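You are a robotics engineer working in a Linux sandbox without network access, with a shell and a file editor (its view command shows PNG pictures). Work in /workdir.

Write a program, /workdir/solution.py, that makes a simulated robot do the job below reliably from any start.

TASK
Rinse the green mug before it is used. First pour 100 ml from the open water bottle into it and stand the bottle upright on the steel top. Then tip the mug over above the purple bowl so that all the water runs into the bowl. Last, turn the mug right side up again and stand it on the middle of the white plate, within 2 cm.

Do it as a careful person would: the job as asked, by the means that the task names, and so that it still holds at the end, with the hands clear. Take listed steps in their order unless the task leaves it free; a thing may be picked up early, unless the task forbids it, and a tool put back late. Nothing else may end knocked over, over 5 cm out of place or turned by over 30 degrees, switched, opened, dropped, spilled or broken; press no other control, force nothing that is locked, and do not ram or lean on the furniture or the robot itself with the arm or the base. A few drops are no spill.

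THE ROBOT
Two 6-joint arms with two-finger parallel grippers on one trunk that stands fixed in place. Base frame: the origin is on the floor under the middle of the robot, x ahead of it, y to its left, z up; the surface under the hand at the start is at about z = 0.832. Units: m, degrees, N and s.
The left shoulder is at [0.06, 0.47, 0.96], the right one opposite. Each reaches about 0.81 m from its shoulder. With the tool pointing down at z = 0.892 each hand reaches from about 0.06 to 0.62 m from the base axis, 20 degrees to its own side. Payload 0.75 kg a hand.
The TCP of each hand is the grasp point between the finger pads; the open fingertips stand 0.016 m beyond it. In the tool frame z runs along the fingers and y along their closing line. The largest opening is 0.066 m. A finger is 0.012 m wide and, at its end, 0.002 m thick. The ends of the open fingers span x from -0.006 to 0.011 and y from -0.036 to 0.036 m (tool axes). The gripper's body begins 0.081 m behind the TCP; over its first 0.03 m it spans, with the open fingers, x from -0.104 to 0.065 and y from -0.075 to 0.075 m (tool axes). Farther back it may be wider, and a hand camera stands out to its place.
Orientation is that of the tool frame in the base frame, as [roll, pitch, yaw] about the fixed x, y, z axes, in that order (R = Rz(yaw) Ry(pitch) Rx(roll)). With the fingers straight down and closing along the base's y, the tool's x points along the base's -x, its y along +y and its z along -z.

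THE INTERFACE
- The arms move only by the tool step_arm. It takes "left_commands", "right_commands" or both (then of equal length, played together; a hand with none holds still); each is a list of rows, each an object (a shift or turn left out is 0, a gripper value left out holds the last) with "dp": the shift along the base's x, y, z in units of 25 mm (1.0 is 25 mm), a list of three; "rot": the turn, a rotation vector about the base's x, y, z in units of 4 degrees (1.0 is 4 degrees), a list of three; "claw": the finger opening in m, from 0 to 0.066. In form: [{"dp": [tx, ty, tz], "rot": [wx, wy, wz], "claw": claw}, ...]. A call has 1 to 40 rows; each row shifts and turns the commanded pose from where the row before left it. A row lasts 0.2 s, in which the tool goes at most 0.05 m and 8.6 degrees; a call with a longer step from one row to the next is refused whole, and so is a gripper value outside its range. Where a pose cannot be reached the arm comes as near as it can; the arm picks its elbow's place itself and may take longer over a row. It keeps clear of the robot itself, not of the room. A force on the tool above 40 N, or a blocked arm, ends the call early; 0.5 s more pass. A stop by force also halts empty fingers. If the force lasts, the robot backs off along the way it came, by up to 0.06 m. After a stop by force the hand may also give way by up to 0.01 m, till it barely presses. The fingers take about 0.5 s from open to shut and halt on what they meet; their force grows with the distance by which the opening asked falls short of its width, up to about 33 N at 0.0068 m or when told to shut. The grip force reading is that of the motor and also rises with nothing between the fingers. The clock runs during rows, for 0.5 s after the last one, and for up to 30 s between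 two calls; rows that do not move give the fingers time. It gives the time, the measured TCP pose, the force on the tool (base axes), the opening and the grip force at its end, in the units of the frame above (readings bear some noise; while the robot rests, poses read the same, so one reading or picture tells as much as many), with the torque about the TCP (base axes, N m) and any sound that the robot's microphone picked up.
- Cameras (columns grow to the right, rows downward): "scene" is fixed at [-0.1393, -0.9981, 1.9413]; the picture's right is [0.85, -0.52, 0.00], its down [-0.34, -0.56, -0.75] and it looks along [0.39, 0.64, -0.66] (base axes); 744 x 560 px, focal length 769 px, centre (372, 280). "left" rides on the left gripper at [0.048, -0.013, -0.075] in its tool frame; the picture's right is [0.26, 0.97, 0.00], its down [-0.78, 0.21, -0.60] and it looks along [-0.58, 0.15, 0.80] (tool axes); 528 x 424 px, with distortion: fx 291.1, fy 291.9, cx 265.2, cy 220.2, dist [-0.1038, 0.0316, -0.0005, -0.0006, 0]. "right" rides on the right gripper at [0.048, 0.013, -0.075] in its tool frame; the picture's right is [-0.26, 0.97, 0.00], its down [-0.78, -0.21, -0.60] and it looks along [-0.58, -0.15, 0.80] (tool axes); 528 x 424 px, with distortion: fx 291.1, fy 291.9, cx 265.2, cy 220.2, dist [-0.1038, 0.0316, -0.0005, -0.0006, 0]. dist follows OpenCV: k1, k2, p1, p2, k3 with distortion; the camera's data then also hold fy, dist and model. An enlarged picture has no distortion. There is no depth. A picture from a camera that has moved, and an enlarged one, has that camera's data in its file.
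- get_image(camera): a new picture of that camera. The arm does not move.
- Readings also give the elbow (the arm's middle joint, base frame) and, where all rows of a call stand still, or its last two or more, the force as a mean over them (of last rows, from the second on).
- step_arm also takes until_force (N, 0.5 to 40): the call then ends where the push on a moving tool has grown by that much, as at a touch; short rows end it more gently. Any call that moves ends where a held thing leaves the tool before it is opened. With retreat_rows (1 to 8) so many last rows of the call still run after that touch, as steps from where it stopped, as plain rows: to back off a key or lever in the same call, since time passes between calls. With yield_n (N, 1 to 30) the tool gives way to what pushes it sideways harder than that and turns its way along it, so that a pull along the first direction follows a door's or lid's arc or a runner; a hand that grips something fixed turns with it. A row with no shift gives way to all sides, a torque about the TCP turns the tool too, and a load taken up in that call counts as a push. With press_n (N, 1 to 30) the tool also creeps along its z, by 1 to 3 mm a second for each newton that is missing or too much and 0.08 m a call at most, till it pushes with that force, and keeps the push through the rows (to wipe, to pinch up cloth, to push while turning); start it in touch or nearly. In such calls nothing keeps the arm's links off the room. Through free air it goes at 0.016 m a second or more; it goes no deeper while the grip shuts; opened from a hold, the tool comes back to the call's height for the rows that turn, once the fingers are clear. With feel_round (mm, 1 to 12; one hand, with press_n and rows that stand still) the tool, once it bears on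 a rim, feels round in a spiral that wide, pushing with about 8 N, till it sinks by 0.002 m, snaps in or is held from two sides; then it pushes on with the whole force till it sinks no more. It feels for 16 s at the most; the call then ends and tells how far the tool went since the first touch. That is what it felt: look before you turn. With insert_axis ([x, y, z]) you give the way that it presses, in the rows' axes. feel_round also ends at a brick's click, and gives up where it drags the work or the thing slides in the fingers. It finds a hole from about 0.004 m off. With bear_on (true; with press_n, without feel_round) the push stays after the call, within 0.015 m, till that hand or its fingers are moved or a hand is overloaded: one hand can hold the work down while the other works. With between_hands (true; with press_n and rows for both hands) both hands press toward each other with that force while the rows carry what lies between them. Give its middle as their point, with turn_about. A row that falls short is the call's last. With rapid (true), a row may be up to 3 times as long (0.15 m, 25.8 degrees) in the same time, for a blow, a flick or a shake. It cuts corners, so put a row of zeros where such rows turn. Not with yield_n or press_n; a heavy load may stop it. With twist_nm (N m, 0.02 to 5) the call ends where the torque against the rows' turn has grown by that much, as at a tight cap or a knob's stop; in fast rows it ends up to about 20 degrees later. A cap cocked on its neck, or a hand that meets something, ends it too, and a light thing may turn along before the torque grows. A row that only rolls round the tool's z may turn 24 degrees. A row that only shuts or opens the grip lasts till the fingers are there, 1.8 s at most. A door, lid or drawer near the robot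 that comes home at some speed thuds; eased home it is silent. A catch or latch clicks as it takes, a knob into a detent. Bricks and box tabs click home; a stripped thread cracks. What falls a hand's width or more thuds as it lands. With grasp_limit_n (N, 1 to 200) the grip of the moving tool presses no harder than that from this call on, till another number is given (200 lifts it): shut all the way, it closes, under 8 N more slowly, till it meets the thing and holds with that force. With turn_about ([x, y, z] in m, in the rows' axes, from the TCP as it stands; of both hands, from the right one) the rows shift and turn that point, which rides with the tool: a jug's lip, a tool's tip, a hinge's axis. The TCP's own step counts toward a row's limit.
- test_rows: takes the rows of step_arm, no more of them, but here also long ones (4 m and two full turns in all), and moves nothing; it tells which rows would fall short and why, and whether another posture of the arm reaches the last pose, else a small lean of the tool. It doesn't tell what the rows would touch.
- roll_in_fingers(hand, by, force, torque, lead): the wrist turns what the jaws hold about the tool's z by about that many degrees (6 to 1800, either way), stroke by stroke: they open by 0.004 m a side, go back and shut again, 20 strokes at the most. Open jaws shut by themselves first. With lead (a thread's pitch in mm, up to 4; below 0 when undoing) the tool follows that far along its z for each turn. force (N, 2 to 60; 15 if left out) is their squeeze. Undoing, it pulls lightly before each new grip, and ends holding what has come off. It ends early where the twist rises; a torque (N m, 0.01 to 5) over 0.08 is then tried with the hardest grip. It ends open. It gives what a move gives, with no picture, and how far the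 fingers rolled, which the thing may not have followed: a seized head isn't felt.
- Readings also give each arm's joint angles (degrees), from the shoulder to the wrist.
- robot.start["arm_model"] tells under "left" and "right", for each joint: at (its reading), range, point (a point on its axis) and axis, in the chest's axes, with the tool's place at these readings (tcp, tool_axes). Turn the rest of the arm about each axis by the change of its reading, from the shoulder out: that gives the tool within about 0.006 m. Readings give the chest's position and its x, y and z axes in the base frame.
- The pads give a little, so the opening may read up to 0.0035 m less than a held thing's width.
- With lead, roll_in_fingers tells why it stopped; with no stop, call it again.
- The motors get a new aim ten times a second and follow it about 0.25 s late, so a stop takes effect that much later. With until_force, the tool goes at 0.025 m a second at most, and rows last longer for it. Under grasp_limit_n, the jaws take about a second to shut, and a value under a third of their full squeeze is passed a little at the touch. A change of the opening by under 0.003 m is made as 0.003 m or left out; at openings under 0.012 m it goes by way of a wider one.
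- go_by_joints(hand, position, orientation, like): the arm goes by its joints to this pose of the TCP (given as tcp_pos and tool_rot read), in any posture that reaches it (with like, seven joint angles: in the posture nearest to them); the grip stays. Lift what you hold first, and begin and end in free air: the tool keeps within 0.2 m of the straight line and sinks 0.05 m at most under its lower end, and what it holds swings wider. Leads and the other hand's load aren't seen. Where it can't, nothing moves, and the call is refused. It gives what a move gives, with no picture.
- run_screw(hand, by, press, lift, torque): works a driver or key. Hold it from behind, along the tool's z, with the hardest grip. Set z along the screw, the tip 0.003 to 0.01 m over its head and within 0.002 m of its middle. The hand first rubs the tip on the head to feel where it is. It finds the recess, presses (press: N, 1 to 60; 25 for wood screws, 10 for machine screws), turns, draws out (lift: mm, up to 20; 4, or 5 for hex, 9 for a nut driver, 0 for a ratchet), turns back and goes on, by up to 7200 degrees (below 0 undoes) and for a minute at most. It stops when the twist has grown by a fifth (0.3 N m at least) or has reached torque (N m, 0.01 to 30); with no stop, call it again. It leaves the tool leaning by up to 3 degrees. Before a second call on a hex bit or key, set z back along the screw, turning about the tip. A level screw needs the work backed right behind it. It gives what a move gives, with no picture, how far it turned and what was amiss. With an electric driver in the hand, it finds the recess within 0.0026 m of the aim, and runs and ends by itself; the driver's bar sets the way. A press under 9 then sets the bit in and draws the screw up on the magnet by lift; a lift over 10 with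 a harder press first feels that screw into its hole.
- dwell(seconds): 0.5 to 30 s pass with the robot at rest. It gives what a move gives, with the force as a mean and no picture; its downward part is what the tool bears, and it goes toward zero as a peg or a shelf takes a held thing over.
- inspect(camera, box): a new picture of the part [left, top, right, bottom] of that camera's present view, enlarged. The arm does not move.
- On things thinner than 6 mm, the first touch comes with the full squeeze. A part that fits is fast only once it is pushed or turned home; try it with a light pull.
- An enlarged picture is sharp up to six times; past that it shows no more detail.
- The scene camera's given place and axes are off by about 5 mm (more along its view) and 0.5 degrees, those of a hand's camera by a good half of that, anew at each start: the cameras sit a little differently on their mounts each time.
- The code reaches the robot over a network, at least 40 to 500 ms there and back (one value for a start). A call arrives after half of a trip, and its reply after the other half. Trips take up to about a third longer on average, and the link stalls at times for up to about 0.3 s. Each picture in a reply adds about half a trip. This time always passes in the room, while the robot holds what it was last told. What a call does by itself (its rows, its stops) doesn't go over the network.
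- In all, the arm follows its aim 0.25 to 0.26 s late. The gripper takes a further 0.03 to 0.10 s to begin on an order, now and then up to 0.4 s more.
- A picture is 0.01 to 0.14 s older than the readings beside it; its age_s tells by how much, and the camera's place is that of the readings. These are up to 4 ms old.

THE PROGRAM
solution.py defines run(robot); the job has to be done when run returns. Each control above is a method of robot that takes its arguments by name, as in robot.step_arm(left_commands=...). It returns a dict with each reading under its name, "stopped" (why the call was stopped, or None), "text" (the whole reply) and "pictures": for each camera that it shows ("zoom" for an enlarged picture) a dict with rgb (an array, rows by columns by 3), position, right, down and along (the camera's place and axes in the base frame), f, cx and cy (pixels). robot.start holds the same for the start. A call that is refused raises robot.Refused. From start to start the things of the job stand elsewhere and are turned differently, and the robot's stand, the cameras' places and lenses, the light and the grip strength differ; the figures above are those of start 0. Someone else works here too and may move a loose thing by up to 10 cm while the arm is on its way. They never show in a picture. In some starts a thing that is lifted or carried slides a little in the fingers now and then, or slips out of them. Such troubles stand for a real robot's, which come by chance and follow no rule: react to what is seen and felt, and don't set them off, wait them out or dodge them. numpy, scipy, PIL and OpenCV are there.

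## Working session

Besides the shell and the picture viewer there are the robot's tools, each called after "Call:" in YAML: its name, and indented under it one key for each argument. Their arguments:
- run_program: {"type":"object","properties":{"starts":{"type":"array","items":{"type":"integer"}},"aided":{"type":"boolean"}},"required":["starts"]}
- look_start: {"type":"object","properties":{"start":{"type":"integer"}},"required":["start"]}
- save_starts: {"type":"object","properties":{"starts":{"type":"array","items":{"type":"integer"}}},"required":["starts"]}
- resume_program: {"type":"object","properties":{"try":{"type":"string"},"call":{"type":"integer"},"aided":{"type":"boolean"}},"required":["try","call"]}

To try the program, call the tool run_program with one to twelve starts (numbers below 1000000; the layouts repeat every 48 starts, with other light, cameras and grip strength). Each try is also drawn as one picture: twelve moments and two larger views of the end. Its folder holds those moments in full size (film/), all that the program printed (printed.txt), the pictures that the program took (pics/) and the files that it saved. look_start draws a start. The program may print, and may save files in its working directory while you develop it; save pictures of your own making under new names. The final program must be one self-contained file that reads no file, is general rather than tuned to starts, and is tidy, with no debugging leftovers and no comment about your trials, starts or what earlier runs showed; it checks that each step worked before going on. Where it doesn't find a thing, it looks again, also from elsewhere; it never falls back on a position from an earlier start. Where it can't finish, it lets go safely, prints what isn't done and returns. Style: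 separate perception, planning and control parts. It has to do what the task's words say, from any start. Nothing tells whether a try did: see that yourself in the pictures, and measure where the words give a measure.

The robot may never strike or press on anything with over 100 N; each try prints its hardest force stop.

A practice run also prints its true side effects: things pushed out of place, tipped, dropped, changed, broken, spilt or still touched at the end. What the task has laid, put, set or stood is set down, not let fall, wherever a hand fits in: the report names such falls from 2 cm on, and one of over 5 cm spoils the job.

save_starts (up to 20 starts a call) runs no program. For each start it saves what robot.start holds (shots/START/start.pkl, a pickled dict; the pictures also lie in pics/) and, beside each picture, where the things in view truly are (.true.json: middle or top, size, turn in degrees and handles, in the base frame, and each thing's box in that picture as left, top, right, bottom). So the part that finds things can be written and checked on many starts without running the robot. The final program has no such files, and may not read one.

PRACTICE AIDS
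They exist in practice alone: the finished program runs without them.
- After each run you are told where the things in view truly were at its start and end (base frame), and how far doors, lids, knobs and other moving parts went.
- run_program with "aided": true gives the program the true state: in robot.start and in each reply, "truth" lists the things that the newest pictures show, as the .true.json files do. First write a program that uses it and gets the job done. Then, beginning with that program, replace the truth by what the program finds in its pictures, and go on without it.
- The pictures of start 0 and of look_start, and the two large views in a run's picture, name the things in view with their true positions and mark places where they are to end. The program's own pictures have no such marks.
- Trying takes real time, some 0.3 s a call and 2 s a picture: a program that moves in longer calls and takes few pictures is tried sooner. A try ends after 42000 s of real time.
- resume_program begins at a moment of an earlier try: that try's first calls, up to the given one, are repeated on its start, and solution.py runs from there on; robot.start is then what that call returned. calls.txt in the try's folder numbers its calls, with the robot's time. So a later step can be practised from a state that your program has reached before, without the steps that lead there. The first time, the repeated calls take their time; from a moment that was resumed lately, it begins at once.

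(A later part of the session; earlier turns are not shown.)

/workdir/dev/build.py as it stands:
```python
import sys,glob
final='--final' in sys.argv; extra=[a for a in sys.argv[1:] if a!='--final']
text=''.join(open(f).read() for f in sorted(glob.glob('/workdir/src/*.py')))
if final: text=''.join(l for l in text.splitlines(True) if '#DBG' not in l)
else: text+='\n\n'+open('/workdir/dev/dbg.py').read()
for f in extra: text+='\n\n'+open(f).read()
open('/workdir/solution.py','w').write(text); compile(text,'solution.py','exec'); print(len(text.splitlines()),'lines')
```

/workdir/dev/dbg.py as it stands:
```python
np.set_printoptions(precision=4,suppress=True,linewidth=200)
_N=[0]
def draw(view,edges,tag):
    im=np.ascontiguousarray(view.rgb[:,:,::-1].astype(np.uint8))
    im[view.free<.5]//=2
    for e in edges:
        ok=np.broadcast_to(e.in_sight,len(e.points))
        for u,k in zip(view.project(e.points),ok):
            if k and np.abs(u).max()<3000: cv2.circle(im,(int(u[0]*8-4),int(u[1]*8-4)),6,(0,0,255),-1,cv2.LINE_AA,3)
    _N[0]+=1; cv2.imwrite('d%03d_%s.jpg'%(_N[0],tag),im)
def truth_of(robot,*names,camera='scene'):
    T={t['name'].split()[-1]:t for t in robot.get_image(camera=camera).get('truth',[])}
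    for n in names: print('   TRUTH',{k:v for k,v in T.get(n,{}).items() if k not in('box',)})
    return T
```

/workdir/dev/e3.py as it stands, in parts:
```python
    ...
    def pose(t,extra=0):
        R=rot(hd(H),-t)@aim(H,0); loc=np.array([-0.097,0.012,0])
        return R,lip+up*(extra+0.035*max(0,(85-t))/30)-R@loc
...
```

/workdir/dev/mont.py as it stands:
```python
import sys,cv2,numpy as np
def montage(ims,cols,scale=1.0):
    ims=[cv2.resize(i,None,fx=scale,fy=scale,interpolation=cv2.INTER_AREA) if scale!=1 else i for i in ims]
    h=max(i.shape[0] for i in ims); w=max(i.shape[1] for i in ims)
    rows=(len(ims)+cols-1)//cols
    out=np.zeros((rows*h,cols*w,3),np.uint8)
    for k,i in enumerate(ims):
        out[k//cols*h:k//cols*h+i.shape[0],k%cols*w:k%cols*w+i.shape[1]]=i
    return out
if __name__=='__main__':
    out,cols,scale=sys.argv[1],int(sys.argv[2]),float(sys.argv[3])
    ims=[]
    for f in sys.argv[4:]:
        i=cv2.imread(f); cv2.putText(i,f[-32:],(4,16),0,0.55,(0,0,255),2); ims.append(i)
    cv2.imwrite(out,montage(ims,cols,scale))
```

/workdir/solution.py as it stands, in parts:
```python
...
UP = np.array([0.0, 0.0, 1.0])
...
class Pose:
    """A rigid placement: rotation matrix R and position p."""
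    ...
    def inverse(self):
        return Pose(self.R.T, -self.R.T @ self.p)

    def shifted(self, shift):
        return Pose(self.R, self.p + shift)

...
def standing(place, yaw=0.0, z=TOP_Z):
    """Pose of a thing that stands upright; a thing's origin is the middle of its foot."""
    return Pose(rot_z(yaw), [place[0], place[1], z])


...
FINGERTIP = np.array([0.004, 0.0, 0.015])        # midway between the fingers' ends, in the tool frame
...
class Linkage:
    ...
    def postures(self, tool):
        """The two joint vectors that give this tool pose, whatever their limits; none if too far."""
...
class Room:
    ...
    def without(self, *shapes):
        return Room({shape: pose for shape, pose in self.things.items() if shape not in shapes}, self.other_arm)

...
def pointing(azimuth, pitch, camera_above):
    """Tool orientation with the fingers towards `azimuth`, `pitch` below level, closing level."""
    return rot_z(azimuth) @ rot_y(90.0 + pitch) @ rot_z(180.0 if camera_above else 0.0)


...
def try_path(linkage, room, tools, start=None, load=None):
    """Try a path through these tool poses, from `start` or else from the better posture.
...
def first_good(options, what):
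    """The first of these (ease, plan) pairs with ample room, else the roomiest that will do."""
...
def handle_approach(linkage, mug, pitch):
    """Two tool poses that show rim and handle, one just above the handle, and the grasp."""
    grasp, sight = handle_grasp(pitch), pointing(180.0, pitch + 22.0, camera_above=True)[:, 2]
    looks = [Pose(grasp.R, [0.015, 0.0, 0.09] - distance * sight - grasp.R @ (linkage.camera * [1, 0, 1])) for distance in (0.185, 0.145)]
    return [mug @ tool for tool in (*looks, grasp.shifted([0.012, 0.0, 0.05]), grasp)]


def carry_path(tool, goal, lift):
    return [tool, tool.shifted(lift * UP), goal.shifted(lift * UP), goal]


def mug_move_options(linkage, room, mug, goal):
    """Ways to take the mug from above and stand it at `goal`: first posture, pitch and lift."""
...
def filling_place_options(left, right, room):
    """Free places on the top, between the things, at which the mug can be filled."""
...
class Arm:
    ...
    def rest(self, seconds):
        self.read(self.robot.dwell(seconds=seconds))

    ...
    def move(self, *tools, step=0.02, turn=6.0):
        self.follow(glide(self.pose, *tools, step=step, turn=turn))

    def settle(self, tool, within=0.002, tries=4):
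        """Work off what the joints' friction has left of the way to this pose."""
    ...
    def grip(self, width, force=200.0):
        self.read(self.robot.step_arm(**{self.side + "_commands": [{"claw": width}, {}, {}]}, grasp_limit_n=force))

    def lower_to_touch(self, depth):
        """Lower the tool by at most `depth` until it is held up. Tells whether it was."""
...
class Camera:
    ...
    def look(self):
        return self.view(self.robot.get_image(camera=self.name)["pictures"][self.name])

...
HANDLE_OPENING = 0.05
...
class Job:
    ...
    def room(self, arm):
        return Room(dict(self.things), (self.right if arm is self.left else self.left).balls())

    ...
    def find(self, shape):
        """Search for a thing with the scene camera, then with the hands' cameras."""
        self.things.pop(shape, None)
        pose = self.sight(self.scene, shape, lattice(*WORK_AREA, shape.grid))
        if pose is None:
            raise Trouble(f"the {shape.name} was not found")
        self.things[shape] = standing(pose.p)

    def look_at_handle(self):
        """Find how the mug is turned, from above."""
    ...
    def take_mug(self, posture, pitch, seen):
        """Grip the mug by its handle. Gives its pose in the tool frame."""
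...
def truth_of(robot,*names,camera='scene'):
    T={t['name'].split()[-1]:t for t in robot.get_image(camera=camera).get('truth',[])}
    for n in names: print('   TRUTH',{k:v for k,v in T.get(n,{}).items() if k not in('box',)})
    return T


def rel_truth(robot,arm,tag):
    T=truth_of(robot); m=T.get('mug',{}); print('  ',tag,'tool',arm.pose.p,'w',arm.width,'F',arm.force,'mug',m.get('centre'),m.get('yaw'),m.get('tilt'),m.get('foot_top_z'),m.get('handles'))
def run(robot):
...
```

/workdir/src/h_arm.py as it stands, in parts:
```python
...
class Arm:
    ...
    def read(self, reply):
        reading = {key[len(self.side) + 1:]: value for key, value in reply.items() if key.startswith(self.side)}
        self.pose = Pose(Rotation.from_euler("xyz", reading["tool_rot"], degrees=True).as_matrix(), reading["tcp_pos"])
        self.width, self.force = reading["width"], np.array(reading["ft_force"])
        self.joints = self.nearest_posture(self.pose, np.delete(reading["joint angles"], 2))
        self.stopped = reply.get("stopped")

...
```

View /workdir/dev/m1.png

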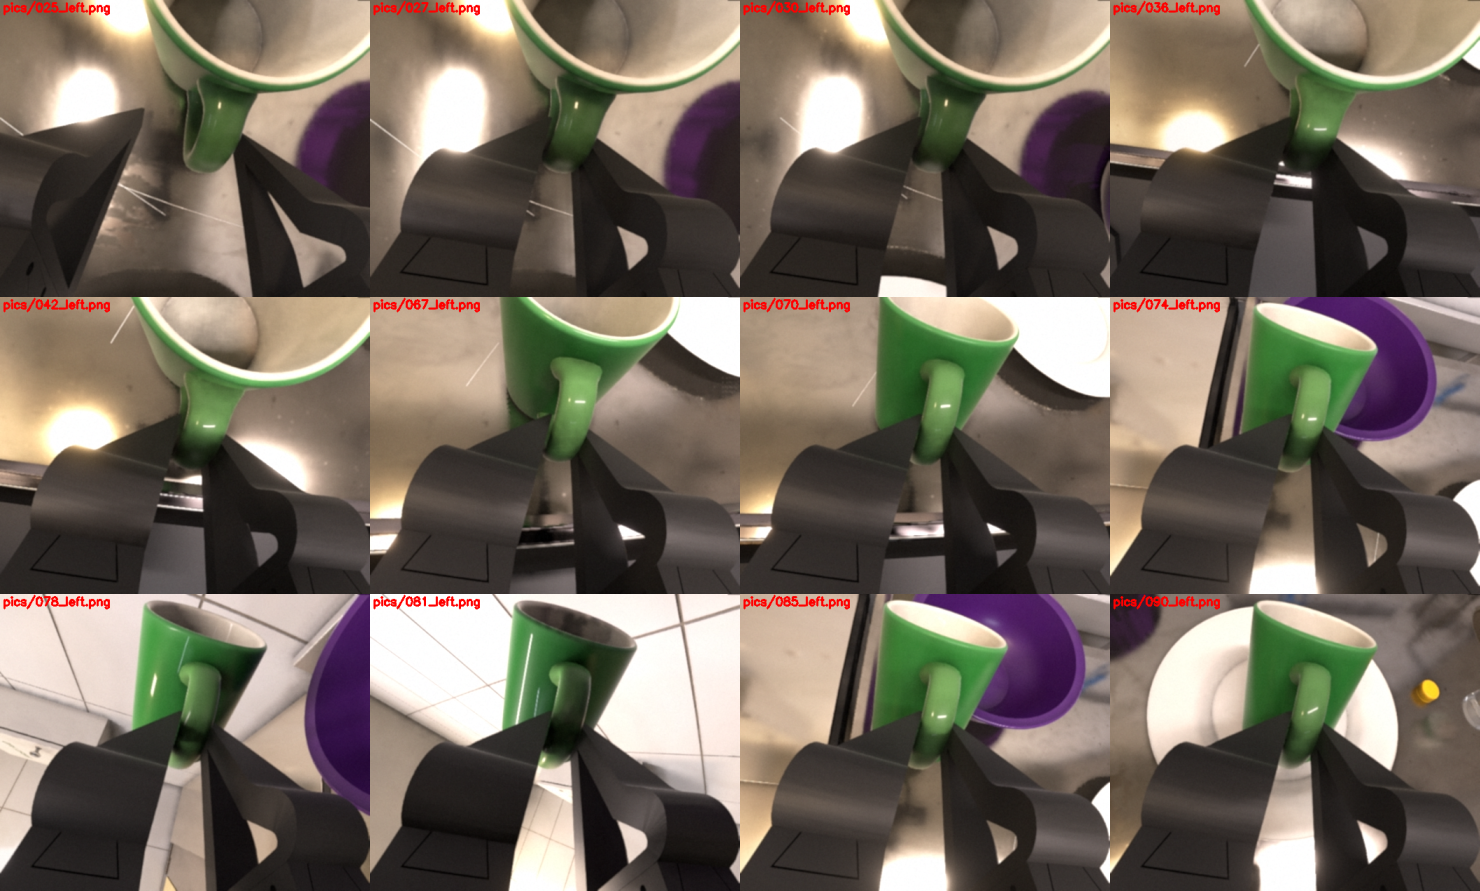

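```bash
cd /workdir; cat > dev/p2.py <<'E'
TIP=[None]
_hg=handle_grasp
def handle_grasp(pitch):
    if TIP[0] is None: return _hg(pitch)
    R=pointing(180.,pitch,True); return Pose(R,np.array([TIP[0][0],0,TIP[0][1]])-R@FINGERTIP)
def rel_truth(robot,arm,tag):
    T=truth_of(robot); m=T.get('mug',{}); print('@@',tag,'tool',arm.pose.p,'w',arm.width,'mug',m.get('centre'),m.get('yaw'),m.get('tilt'),m.get('foot_top_z'))
def run(robot):
    j=Job(robot); L=j.left; cam=j.cameras[L]
    T=truth_of(robot)
    for s in (Mug,Plate,Bowl): j.find(s)
    j.things[Bottle]=standing(T['bottle']['centre'])
    seen=j.look_at_handle()
    goal=first_good(filling_place_options(L.linkage,j.right.linkage,j.room(L)),'place')
    TIP[0]=(.054,.028)
    q,pitch,lift=first_good(mug_move_options(L.linkage,j.room(L),j.things[Mug],goal),'move'); print(goal.p,goal.yaw,pitch,lift)
    ih=j.take_mug(q,pitch,seen); rel_truth(robot,L,'gripped')
    t0=L.pose; tg=(goal@j.things[Mug].inverse())@t0
    P=carry_path(t0,tg,lift); L.move(P[1],step=.01); rel_truth(robot,L,'lifted')
    L.move(P[2]); L.settle(P[2],.004); rel_truth(robot,L,'carried')
    L.move(tg.shifted(.025*UP),step=.01); L.lower_to_touch(.05)
    L.grip(HANDLE_OPENING); seen=L.pose@ih; L.move(*handle_approach(L.linkage,seen,pitch)[-2::-1]); L.grip(.066)
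    j.things[Mug]=goal
    for pitch,r,h in((45,.043,.024),(40,.043,.032),(48,.046,.02),(42,.042,.026)):
        TIP[0]=(r,h); print('@@',pitch,r,h)
        t=try_path(L.linkage,j.room(L).without(Mug),handle_approach(L.linkage,goal,pitch))
        ih=j.take_mug(t.postures[0],pitch,seen); t0=L.pose; rel_truth(robot,L,'gripped')
        L.move(t0.shifted(.06*UP),step=.01); rel_truth(robot,L,'lifted')
        L.move(t0.shifted(.12*UP),t0.shifted(.06*UP),t0.shifted(.12*UP),t0.shifted(.06*UP),step=.03); L.rest(8); cam.look(); rel_truth(robot,L,'shaken')
        L.move(t0.shifted(.025*UP),step=.01); L.lower_to_touch(.05)
        L.grip(HANDLE_OPENING); seen=L.pose@ih; L.move(*handle_approach(L.linkage,seen,pitch)[-2::-1]); L.grip(.066)
E
python3 dev/build.py dev/p2.py; cat >> solution.py <<'E'

import builtins,sys
_log=open('log.txt','w')
def print(*a):
    s=' '.join(map(str,a)); _log.write(s+'\n'); _log.flush()
    if s.startswith('@@'): builtins.print(s)
E
```

```text
1219 lines
```

Call:
run_program:
  starts: [7]
  aided: true

```text
start 7: the program crashed; ended at 119 s after 104 calls; force stops 0; side effects: mug is still touched; picture: runs/016_start7/film.png
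truly, at the start (base frame, m): sparkling water bottle middle [0.439, -0.342, 0.938], turned 85.0 degrees; mug middle [0.449, 0.295, 0.879], turned -90.0 degrees; steel draining top top [0.54, -0.01, 0.832], turned -90.0 degrees; purple mixing bowl middle [0.723, 0.259, 0.879], turned 9.0 degrees; dinner plate middle [0.468, -0.03, 0.844], turned -90.0 degrees; lid middle [0.48, -0.25, 0.838], turned -90.0 degrees
truly, at the end (base frame, m): sparkling water bottle middle [0.439, -0.342, 0.938], turned 85.0 degrees; mug middle [0.331, 0.154, 0.892], turned 160.0 degrees; steel draining top top [0.54, -0.01, 0.832], turned -90.0 degrees; purple mixing bowl middle [0.723, 0.259, 0.879], turned 9.0 degrees; dinner plate middle [0.468, -0.03, 0.844], turned -90.0 degrees; saucepan lid middle [0.265, 0.308, 0.548], turned 92.0 degrees; lid middle [0.48, -0.25, 0.838], turned -90.0 degrees
@@ gripped tool [0.4394 0.2482 0.8783] w 0.0137 mug [0.445, 0.295, 0.881] -94.0 3 [0.83, 0.931]
@@ lifted tool [0.4375 0.2497 0.9234] w 0.0137 mug [0.439, 0.297, 0.899] -88.0 32 [0.825, 0.972]
@@ carried tool [0.2513 0.1793 0.9407] w 0.0137 mug [0.3, 0.175, 0.908] 180.0 44 [0.829, 0.986]
@@ 45 0.043 0.024
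@@ gripped tool [0.2669 0.1941 0.8596] w 0.0137 mug [0.308, 0.169, 0.88] 168.0 0 [0.832, 0.927]
@@ lifted tool [0.2661 0.1963 0.9116] w 0.0137 mug [0.317, 0.171, 0.903] 168.0 43 [0.827, 0.978]
@@ shaken tool [0.2665 0.1915 0.9258] w 0.0137 mug [0.317, 0.165, 0.918] 165.0 42 [0.843, 0.993]
@@ 40 0.043 0.032
@@ gripped tool [0.2728 0.1934 0.8663] w 0.0137 mug [0.311, 0.166, 0.88] 165.0 0 [0.832, 0.927]
@@ lifted tool [0.2716 0.1963 0.9189] w 0.0137 mug [0.317, 0.169, 0.902] 165.0 44 [0.827, 0.977]
@@ shaken tool [0.2734 0.1914 0.9306] w 0.0137 mug [0.318, 0.163, 0.915] 163.0 43 [0.84, 0.99]
@@ 48 0.046 0.02
@@ gripped tool [0.2693 0.1867 0.8561] w 0.0137 mug [0.311, 0.156, 0.88] 160.0 0 [0.832, 0.927]
Traceback (most recent call last):
  File "solution.py", line 1216, in run
    L.move(t0.shifted(.06*UP),step=.01); rel_truth(robot,L,'lifted')
    ~~~~~~^^^^^^^^^^^^^^^^^^^^^^^^^^^^^
  File "solution.py", line 987, in move
    self.follow(glide(self.pose, *tools, step=step, turn=turn))
    ~~~~~~~~~~~^^^^^^^^^^^^^^^^^^^^^^^^^^^^^^^^^^^^^^^^^^^^^^^^
  File "solution.py", line 984, in follow
    raise Blocked(f"the {self.side} arm was stopped: {self.stopped}")
<run_path>.Blocked: the left arm was stopped: stopped in row 5 (left hand): the held thing left the tool; the commanded pose is now the measured one
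```

```bash
cd /workdir/runs/016_start7; ls pics | grep left.png | tr '\n' ' '; grep -n "gripped\|settled" log.txt | cut -c1-120 | tail -14; python3 ../../dev/mont.py ../../dev/m1.png 3 0.8 $(ls pics/*left.png | sed -n '5p;8,9p;12,13p;16p')
```

```text
000_left.png 009_left.png 014_left.png 018_left.png 025_left.png 044_left.png 048_left.png 055_left.png 063_left.png 074_left.png 078_left.png 085_left.png 093_left.png 104_left.png 108_left.png 115_left.png 36:    settled left [1.  0.7 1.7] 0.3 0 lead [ 0.2  0.4  0.  -0.6 -0.3  0.2]
37:    settled left [-0.7 -0.5 -1. ] 0.2 0 lead [-0.3  0.1 -0.1 -0.  -0.3 -0.5]
38:  gripped 0.0137
39:@@ gripped tool [0.2669 0.1941 0.8596] w 0.0137 mug [0.308, 0.169, 0.88] 168.0 0 [0.832, 0.927]
48:    settled left [-1.6  0.4  2. ] 0.2 0 lead [-0.3  0.4  0.2 -0.8 -0.5  0.3]
52:    settled left [-0.   0.2 -1.5] 0.3 0 lead [ 0.1  0.2  0.1 -0.7 -0.3  0.2]
53:    settled left [ 0.2 -0.7 -1.4] 0.4 0 lead [-0.1 -0.   0.   0.   0.1 -0.3]
54:  gripped 0.0137
55:@@ gripped tool [0.2728 0.1934 0.8663] w 0.0137 mug [0.311, 0.166, 0.88] 165.0 0 [0.832, 0.927]
64:    settled left [ 0.5 -1.7  0.9] 0.3 0 lead [-0.3 -0.   0.2  0.1 -0.5 -0.2]
68:    settled left [-0.1  0.3  0.9] 0.5 0 lead [ 0.2  0.2  0.3 -1.1 -0.4  0.8]
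69:    settled left [-1.1  0.  -0.5] 0.5 0 lead [-0.1  0.4  0.  -0.8  0.1  0.5]
70:  gripped 0.0137
71:@@ gripped tool [0.2693 0.1867 0.8561] w 0.0137 mug [0.311, 0.156, 0.88] 160.0 0 [0.832, 0.927]
```

View /workdir/dev/m1.png

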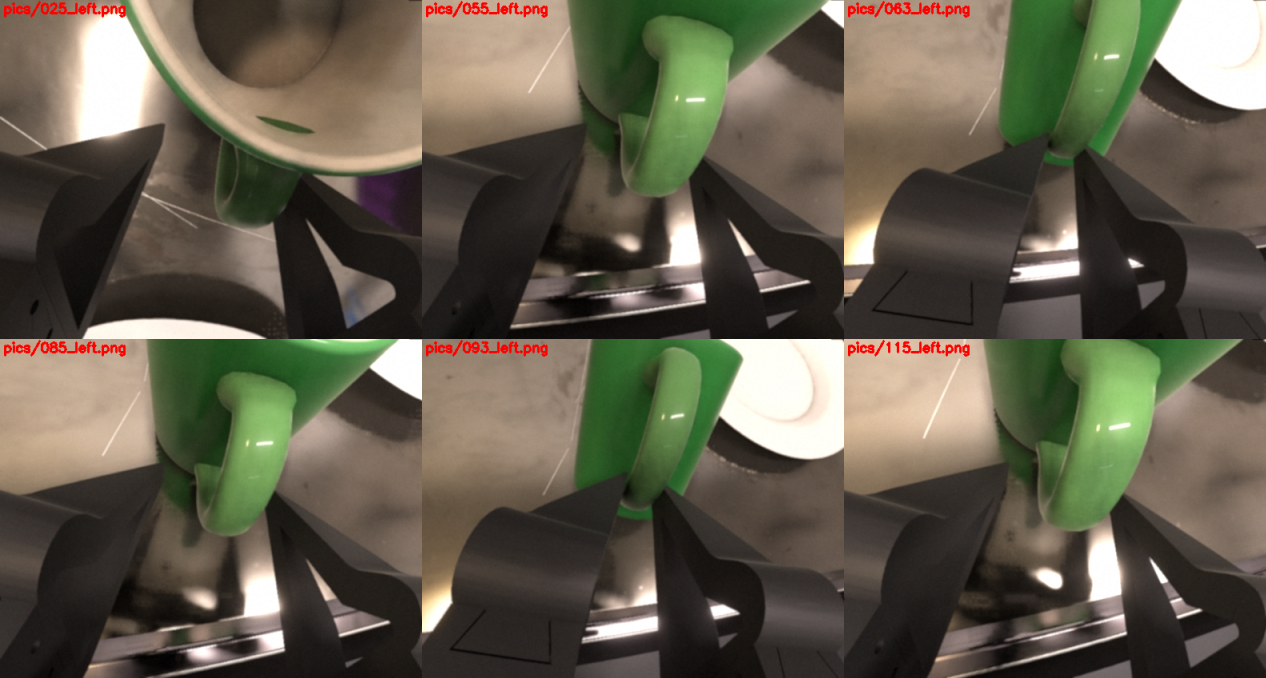

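```bash
cd /workdir; cat >> dev/dbg.py <<'E'
import builtins
_log=open('log.txt','w')
def print(*a):
    s=' '.join(map(str,a)); _log.write(s+'\n'); _log.flush()
    if s.startswith('@@') or not s.startswith((' ','mount')): builtins.print(s)
E
python3 - <<'E'
s=open('/workdir/dev/p2.py').read()
s=s.replace("TIP[0]=(.054,.028)","TIP[0]=(.044,.046)")
s=s.replace("((45,.043,.024),(40,.043,.032),(48,.046,.02),(42,.042,.026))","((45,.042,.063),(42,.042,.054),(55,.0425,.055),(35,.0415,.062))")
open('/workdir/dev/p2.py','w').write(s)
E
python3 dev/build.py dev/p2.py
```

```text
1224 lines
```

Call:
run_program:
  starts: [7]
  aided: true

```text
start 7: the program crashed; ended at 10 s after 19 calls; force stops 0; side effects: none; picture: runs/017_start7/film.png
truly, at the start (base frame, m): sparkling water bottle middle [0.439, -0.342, 0.938], turned 85.0 degrees; mug middle [0.449, 0.295, 0.879], turned -90.0 degrees; steel draining top top [0.54, -0.01, 0.832], turned -90.0 degrees; purple mixing bowl middle [0.723, 0.259, 0.879], turned 9.0 degrees; dinner plate middle [0.468, -0.03, 0.844], turned -90.0 degrees; lid middle [0.48, -0.25, 0.838], turned -90.0 degrees
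truly, at the end (base frame, m): sparkling water bottle middle [0.439, -0.342, 0.938], turned 85.0 degrees; mug middle [0.416, 0.339, 0.879], turned -90.0 degrees; steel draining top top [0.54, -0.01, 0.832], turned -90.0 degrees; purple mixing bowl middle [0.723, 0.259, 0.879], turned 9.0 degrees; dinner plate middle [0.468, -0.03, 0.844], turned -90.0 degrees; lid middle [0.48, -0.25, 0.838], turned -90.0 degrees
[0.32  0.168 0.832] 170.7260539024031 70.0 0.06
Traceback (most recent call last):
  File "solution.py", line 1210, in run
    ih=j.take_mug(q,pitch,seen); rel_truth(robot,L,'gripped')
  File "solution.py", line 1153, in take_mug
    fit = refine(view, Mug, handle_yaw(view, body), 0.003, 1.0, with_handle=True)
  File "solution.py", line 450, in refine
    pivot = pose(shape.height * UP)
TypeError: 'NoneType' object is not callable
```

```bash
cd /workdir && ls && wc -l src/*.py dev/*.py && ls runs | tail -8 && cat runs/017_start7/log.txt | tail -30 && ls runs/017_start7 runs/017_start7/pics
```

```text
dev
pics
runs
shots
solution.py
src
start0
  119 src/a_head.py
  156 src/c_view.py
  124 src/d_shapes.py
  110 src/e_find.py
  166 src/f_kin.py
  246 src/g_plan.py
  137 src/h_arm.py
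  112 src/i_job.py
    9 dev/base.py
    7 dev/build.py
   19 dev/dbg.py
   23 dev/e1.py
   28 dev/e2.py
   16 dev/e3.py
   21 dev/e4.py
   96 dev/lib0.py
   44 dev/m1.py
   51 dev/m2.py
   47 dev/m3.py
   15 dev/mont.py
   29 dev/p1.py
   31 dev/p2.py
   12 dev/summ.py
    9 dev/t1.py
   16 dev/t2.py
   24 dev/t3.py
   13 dev/t4.py
   17 dev/tools.py
 1697 total
010_start7
011_start7
012_start7
013_start7
014_start7
015_start7
016_start7
017_start7
mount [ 4.6479 -1.2712  0.2905] 0.7535988575703388
mount [ 1.8337 -0.9425 -0.3455] 0.886392541833826
  sight scene mug 0.56 [0.445 0.325 0.832] fit [0.4435 0.3177 0.8322] 1.0 0.75 [0.1927 0.3475 0.4918 0.2809 0.3919 5.9641]
  sight scene plate 1.0 [ 0.458 -0.02   0.832] fit [ 0.4635 -0.0195  0.8324] 0.5 1.0 [0.1323 0.4269 0.4005 0.07   0.0853 4.8211]
  sight scene bowl 0.91 [0.706 0.276 0.832] fit [0.7053 0.2665 0.8322] 0.9 0.75 [0.1952 0.8195 0.4931 0.4174 0.242  6.    ]
    plan look at the mug 4.17
  sight left mug 0.61 [0.4335 0.3077 0.832 ] fit [0.4288 0.3097 0.8284] 4.0 0.99 [0.1098 0.0931 0.3504 0.2087 0.238  5.6908]
    handle score 0.78
    plan place 1.05
    plan move 1.58
[0.32  0.168 0.832] 170.7260539024031 70.0 0.06
  sight left mug 0.77 [0.4388 0.3097 0.8284] fit [0.4305 0.3083 0.8321] 6.5 1.0 [0.1746 0.196  0.402  1.1452 1.1527 5.6751]
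    handle score 0.88
  handle [0.4296 0.3087 0.8323] -90.89767031886208 [-1.0099  6.9284 -0.0675] 0.8975444157918294 [0.1233 0.113  0.3209 0.7227 0.4823 0.3032]
    settled left [ 0.2 -0.7 -0.2] 0.0 0 lead [-0.2 -0.3 -0.6  0.1 -0.   0.2]
  sight left mug 0.8 [0.4446 0.3087 0.8323] fit [0.4237 0.3325 0.8312] 2.5 1.0 [0.2091 0.1918 0.3427 1.365  1.036  5.587 ]
    handle score 0.19
runs/017_start7:
calls.txt
d001_mug.jpg
d002_plate.jpg
d003_bowl.jpg
d004_mug.jpg
d005_handle.jpg
d006_mug.jpg
d007_handle.jpg
d008_mug.jpg
film
film.png
log.txt
pics
printed.txt
solution.py

runs/017_start7/pics:
000_left.json
000_left.png
000_right.json
000_right.png
000_scene.json
000_scene.png
001_scene.json
001_scene.png
002_scene.json
002_scene.png
003_zoom.json
003_zoom.png
004_scene.json
004_scene.png
005_zoom.json
005_zoom.png
006_scene.json
006_scene.png
007_zoom.json
007_zoom.png
009_left.json
009_left.png
010_zoom.json
010_zoom.png
011_zoom.json
011_zoom.png
014_left.json
014_left.png
015_zoom.json
015_zoom.png
016_zoom.json
016_zoom.png
018_left.json
018_left.png
019_zoom.json
019_zoom.png
020_zoom.json
020_zoom.png
```

```bash
cd /workdir && cat src/a_head.py src/c_view.py
```

```text
"""Rinse the green mug: pour 100 ml from the bottle into it, empty it into the purple
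bowl and stand it on the middle of the white plate.

The file has four parts: geometry and models, perception, planning, and control.
Lengths are in metres and angles in degrees, in the robot's base frame.
"""
from collections import namedtuple
from functools import cached_property

import cv2
import numpy as np
from scipy.spatial.transform import Rotation

# ======================================================================================
# Geometry and models
# ======================================================================================

UP = np.array([0.0, 0.0, 1.0])
TOP_Z = 0.832                                    # height of the steel top


def unit(v):
    return v / np.linalg.norm(v, axis=-1, keepdims=True)


def heading(azimuth):
    """Level unit vector(s) at this azimuth."""
    a = np.radians(azimuth)
    return np.stack([np.cos(a), np.sin(a), np.zeros_like(a)], axis=-1)


def azimuth_of(v):
    return float(np.degrees(np.arctan2(v[1], v[0])))


def wrap(angle):
    return (angle + 180.0) % 360.0 - 180.0


def level_distance(a, b):
    return float(np.hypot(a[0] - b[0], a[1] - b[1]))


def from_rotvec(vector):
    return cv2.Rodrigues(np.radians(np.asarray(vector, float)))[0]


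def to_rotvec(matrix):
    return Rotation.from_matrix(matrix).as_rotvec(degrees=True)


def rot_y(angle):
    c, s = np.cos(np.radians(angle)), np.sin(np.radians(angle))
    return np.array([[c, 0.0, s], [0.0, 1.0, 0.0], [-s, 0.0, c]])


def rot_z(angle):
    c, s = np.cos(np.radians(angle)), np.sin(np.radians(angle))
    return np.array([[c, -s, 0.0], [s, c, 0.0], [0.0, 0.0, 1.0]])


class Pose:
    """A rigid placement: rotation matrix R and position p."""

    def __init__(self, R=np.eye(3), p=(0.0, 0.0, 0.0)):
        self.R, self.p = np.asarray(R, float), np.asarray(p, float)

    def __matmul__(self, other):
        return Pose(self.R @ other.R, self.R @ other.p + self.p)

    def __call__(self, points):
        return np.asarray(points, float) @ self.R.T + self.p

    def inverse(self):
        return Pose(self.R.T, -self.R.T @ self.p)

    def shifted(self, shift):
        return Pose(self.R, self.p + shift)

    def turned(self, rotvec, pivot):
        turn = from_rotvec(rotvec)
        return Pose(turn @ self.R, pivot + turn @ (self.p - pivot))

    def toward(self, other, share):
        turn = from_rotvec(share * to_rotvec(other.R @ self.R.T))
        return Pose(turn @ self.R, self.p + share * (other.p - self.p))

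    def gap(self, other):
        """Distance and angle to another pose."""
        return np.linalg.norm(other.p - self.p), np.linalg.norm(to_rotvec(other.R @ self.R.T))

    @property
    def axis(self):
        return self.R[:, 2]

    @property
    def tilt(self):
        return float(np.degrees(np.arccos(np.clip(self.R[2, 2], -1.0, 1.0))))

    @property
    def yaw(self):
        return azimuth_of(self.R[:, 0])


def standing(place, yaw=0.0, z=TOP_Z):
    """Pose of a thing that stands upright; a thing's origin is the middle of its foot."""
    return Pose(rot_z(yaw), [place[0], place[1], z])


def circle(radius, height, angles):
    return radius * heading(np.asarray(angles, float)) + height * UP


def euler_of(R):
    """Roll, pitch and yaw, also where the tool's x is upright."""
    pitch = np.degrees(np.arctan2(-R[2, 0], np.hypot(R[0, 0], R[1, 0])))
    yaw = azimuth_of(R[:, 0])
    rest = (rot_z(yaw) @ rot_y(pitch)).T @ R
    return [float(np.degrees(np.arctan2(rest[2, 1], rest[1, 1]))), float(pitch), yaw]

# ======================================================================================
# Perception: pictures and edge fitting
# ======================================================================================

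class View:
    """One picture with its camera, and the colour maps that the finders use."""

    def __init__(self, picture, correction=Pose(), hidden=()):
        self.rgb = np.asarray(picture["rgb"], np.float32)
        axes = np.column_stack([picture["right"], picture["down"], picture["along"]])
        self.camera = correction @ Pose(Rotation.from_matrix(axes).as_matrix(), picture["position"])
        self.focal = np.array([picture["f"], picture.get("fy", picture["f"])], float)
        self.centre = np.array([picture["cx"], picture["cy"]], float)
        self.distortion = picture.get("dist")
        self.size = np.array(self.rgb.shape[1::-1])
        self.hidden = hidden                     # point sets whose hulls block the sight

    def project(self, points):
        local = (np.asarray(points, float) - self.camera.p) @ self.camera.R
        xy = local[..., :2] / np.maximum(local[..., 2:], 1e-3)
        if self.distortion is not None:
            k1, k2, p1, p2, _ = self.distortion
            x, y = xy[..., 0], xy[..., 1]
            r2 = np.minimum(x * x + y * y, 2.0)
            tangential = np.stack([2 * p1 * x * y + p2 * (r2 + 2 * x * x),
                                   2 * p2 * x * y + p1 * (r2 + 2 * y * y)], axis=-1)
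            xy = xy * (1 + k1 * r2 + k2 * r2 * r2)[..., None] + np.clip(tangential, -0.01, 0.01)
        return self.centre + self.focal * xy

    def pixels_per_metre(self, point):
        return self.focal[0] / max((point - self.camera.p) @ self.camera.axis, 0.02)

    def sample(self, image, uv):
        """Values of a map at picture places of any array shape."""
        flat = np.clip(uv, -10, 2000).reshape(-1, 2).astype(np.float32) - 0.5
        padded = np.pad(flat, ((0, -len(flat) % 512), (0, 0))).reshape(-1, 512, 2)
        values = cv2.remap(image, padded, None, cv2.INTER_LINEAR, borderMode=cv2.BORDER_REPLICATE)
        return values.reshape(-1, *image.shape[2:])[:len(flat)].reshape(*uv.shape[:-1], *image.shape[2:])

    def shows(self, uv):
        return self.sample(self.free, uv) > 0.5

    @cached_property
    def free(self):
        """1 where the picture shows the room, 0 at its border and behind the robot."""
        free = np.zeros(self.rgb.shape[:2], np.float32)
        free[2:-2, 2:-2] = 1.0
        for points in self.hidden:
            ahead = points[(points - self.camera.p) @ self.camera.axis > 0.005]
            if len(ahead) >= 3:
                hull = cv2.convexHull(np.clip(self.project(ahead), -9000, 9000).astype(np.int32))
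                cv2.fillConvexPoly(free, hull, 0.0)
        return free

    @cached_property
    def smooth(self):
        return cv2.GaussianBlur(self.rgb, (0, 0), 0.8)

    @cached_property
    def log(self):
        return np.log(self.smooth + 10.0)

    @cached_property
    def light(self):
        return self.log.mean(axis=2)

    @cached_property
    def dark(self):
        return -self.light

    @cached_property
    def pale(self):
        return self.mixed(self.smooth, 0.5, 0.0, 0.5)

    @cached_property
    def green(self):
        return self.mixed(self.log, -0.5, 1.0, -0.5)

    @cached_property
    def green_nearby(self):
        return cv2.dilate(self.green, cv2.getStructuringElement(cv2.MORPH_ELLIPSE, (9, 9)))

    @cached_property
    def green_paint(self):
        return self.mixed(self.smooth, -0.5, 1.0, -0.5)

    @cached_property
    def purple(self):
        return np.clip(np.minimum(self.mixed(self.log, 0.0, -1.0, 1.0), self.mixed(self.log, 2.0, -2.0, 0.0)), -0.1, 0.35)

    @cached_property
    def yellow(self):
        return np.minimum(self.mixed(self.log, 0.0, 1.0, -1.0), self.mixed(self.log, 1.0, 0.0, -1.0))

    @cached_property
    def yellow_paint(self):
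        return np.minimum(self.mixed(self.smooth, 0.0, 1.0, -1.0), self.mixed(self.smooth, 1.0, 0.0, -1.0))

    @staticmethod
    def mixed(image, *weights):
        return image @ np.array(weights, np.float32)


Edge = namedtuple("Edge", "points outward image strength in_sight", defaults=[True])
Edge.__doc__ = """Model points on an edge, points just outside it, the map in which the value falls
on the way out, the fall that counts as a full edge, and which of the points can be seen."""

Fit = namedtuple("Fit", "value support spread")
Fit.__doc__ = """A fitted value, the share of the expected edge that was found on it, and the
standard deviations of the fitted parameters."""


def edge_offsets(view, edge, reach):
    """For each point of an edge: its place, the normal, the offset to the best fall, its weight."""
    uv = view.project(edge.points)
    along = np.gradient(uv, axis=0)
    normal = unit(np.stack([along[:, 1], -along[:, 0]], axis=1) + 1e-9)
    normal *= np.where(np.sum(normal * (view.project(edge.outward) - uv), axis=1) < 0, -1.0, 1.0)[:, None]
    steps = np.arange(-np.ceil(reach) - 2, np.ceil(reach) + 2.1, 0.5)
    profile = view.sample(edge.image, uv[:, None] + steps[:, None] * normal[:, None])
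    fall = (profile[:, :-6] - profile[:, 6:]) / edge.strength
    steps = steps[3:-3]
    best = np.argmax((np.minimum(fall, 1.0) + 0.2 * fall)[:, 1:-1] * (1 - 0.3 * (steps[1:-1] / steps[-1]) ** 2), axis=1) + 1
    before, peak, after = (fall[np.arange(len(uv)), best + k] for k in (-1, 0, 1))
    offset = steps[best] + 0.5 * np.clip(0.5 * (before - after) / np.minimum(before - 2 * peak + after, -1e-6), -1, 1)
    seen = view.shows(uv) & view.shows(uv + offset[:, None] * normal) & edge.in_sight
    return uv, normal, offset, np.clip(1.5 * peak - 0.5, 0.0, 1.0) * seen, seen


def fit_edges(view, edges_at, start, sigma, reaches, noise=0.6):
    """Adjust parameters until the edges `edges_at(parameters)` lie on those of the picture.

    `sigma` tells how far each parameter may be from `start`, `reaches` how many pixels are
    searched in each round.
    """
    start, sigma = np.asarray(start, float), np.asarray(sigma, float)
    x = start.copy()

    def places(parameters):
        return view.project(np.concatenate([edge.points for edge in edges_at(parameters)]))

    for reach in reaches:
        found = [edge_offsets(view, edge, reach) for edge in edges_at(x)]
        uv, normal, offset, weight, seen = (np.concatenate(part) for part in zip(*found))
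        jacobian = np.stack([np.sum((places(x + 0.01 * step) - uv) * normal, axis=1) / 0.01
                             for step in np.diag(sigma)], axis=1)
        change = np.zeros(len(x))
        for width in np.geomspace(max(reach, 1.5), max(0.25 * reach, 1.2), 6):
            trust = weight / (1 + ((offset - jacobian @ change) / width) ** 2) ** 2 / (4 * noise ** 2)
            information = jacobian.T @ (jacobian * trust[:, None]) + np.eye(len(x))
            change = np.linalg.solve(information, jacobian.T @ (trust * offset) - (x - start) / sigma)
        x = x + change * sigma
    on_edge = weight * (np.abs(offset - jacobian @ change) < 3 * noise)
    support = on_edge.sum() / max(seen.sum(), 0.35 * len(seen))
    return Fit(x, float(support), sigma * np.sqrt(np.diag(np.linalg.inv(information))))
```

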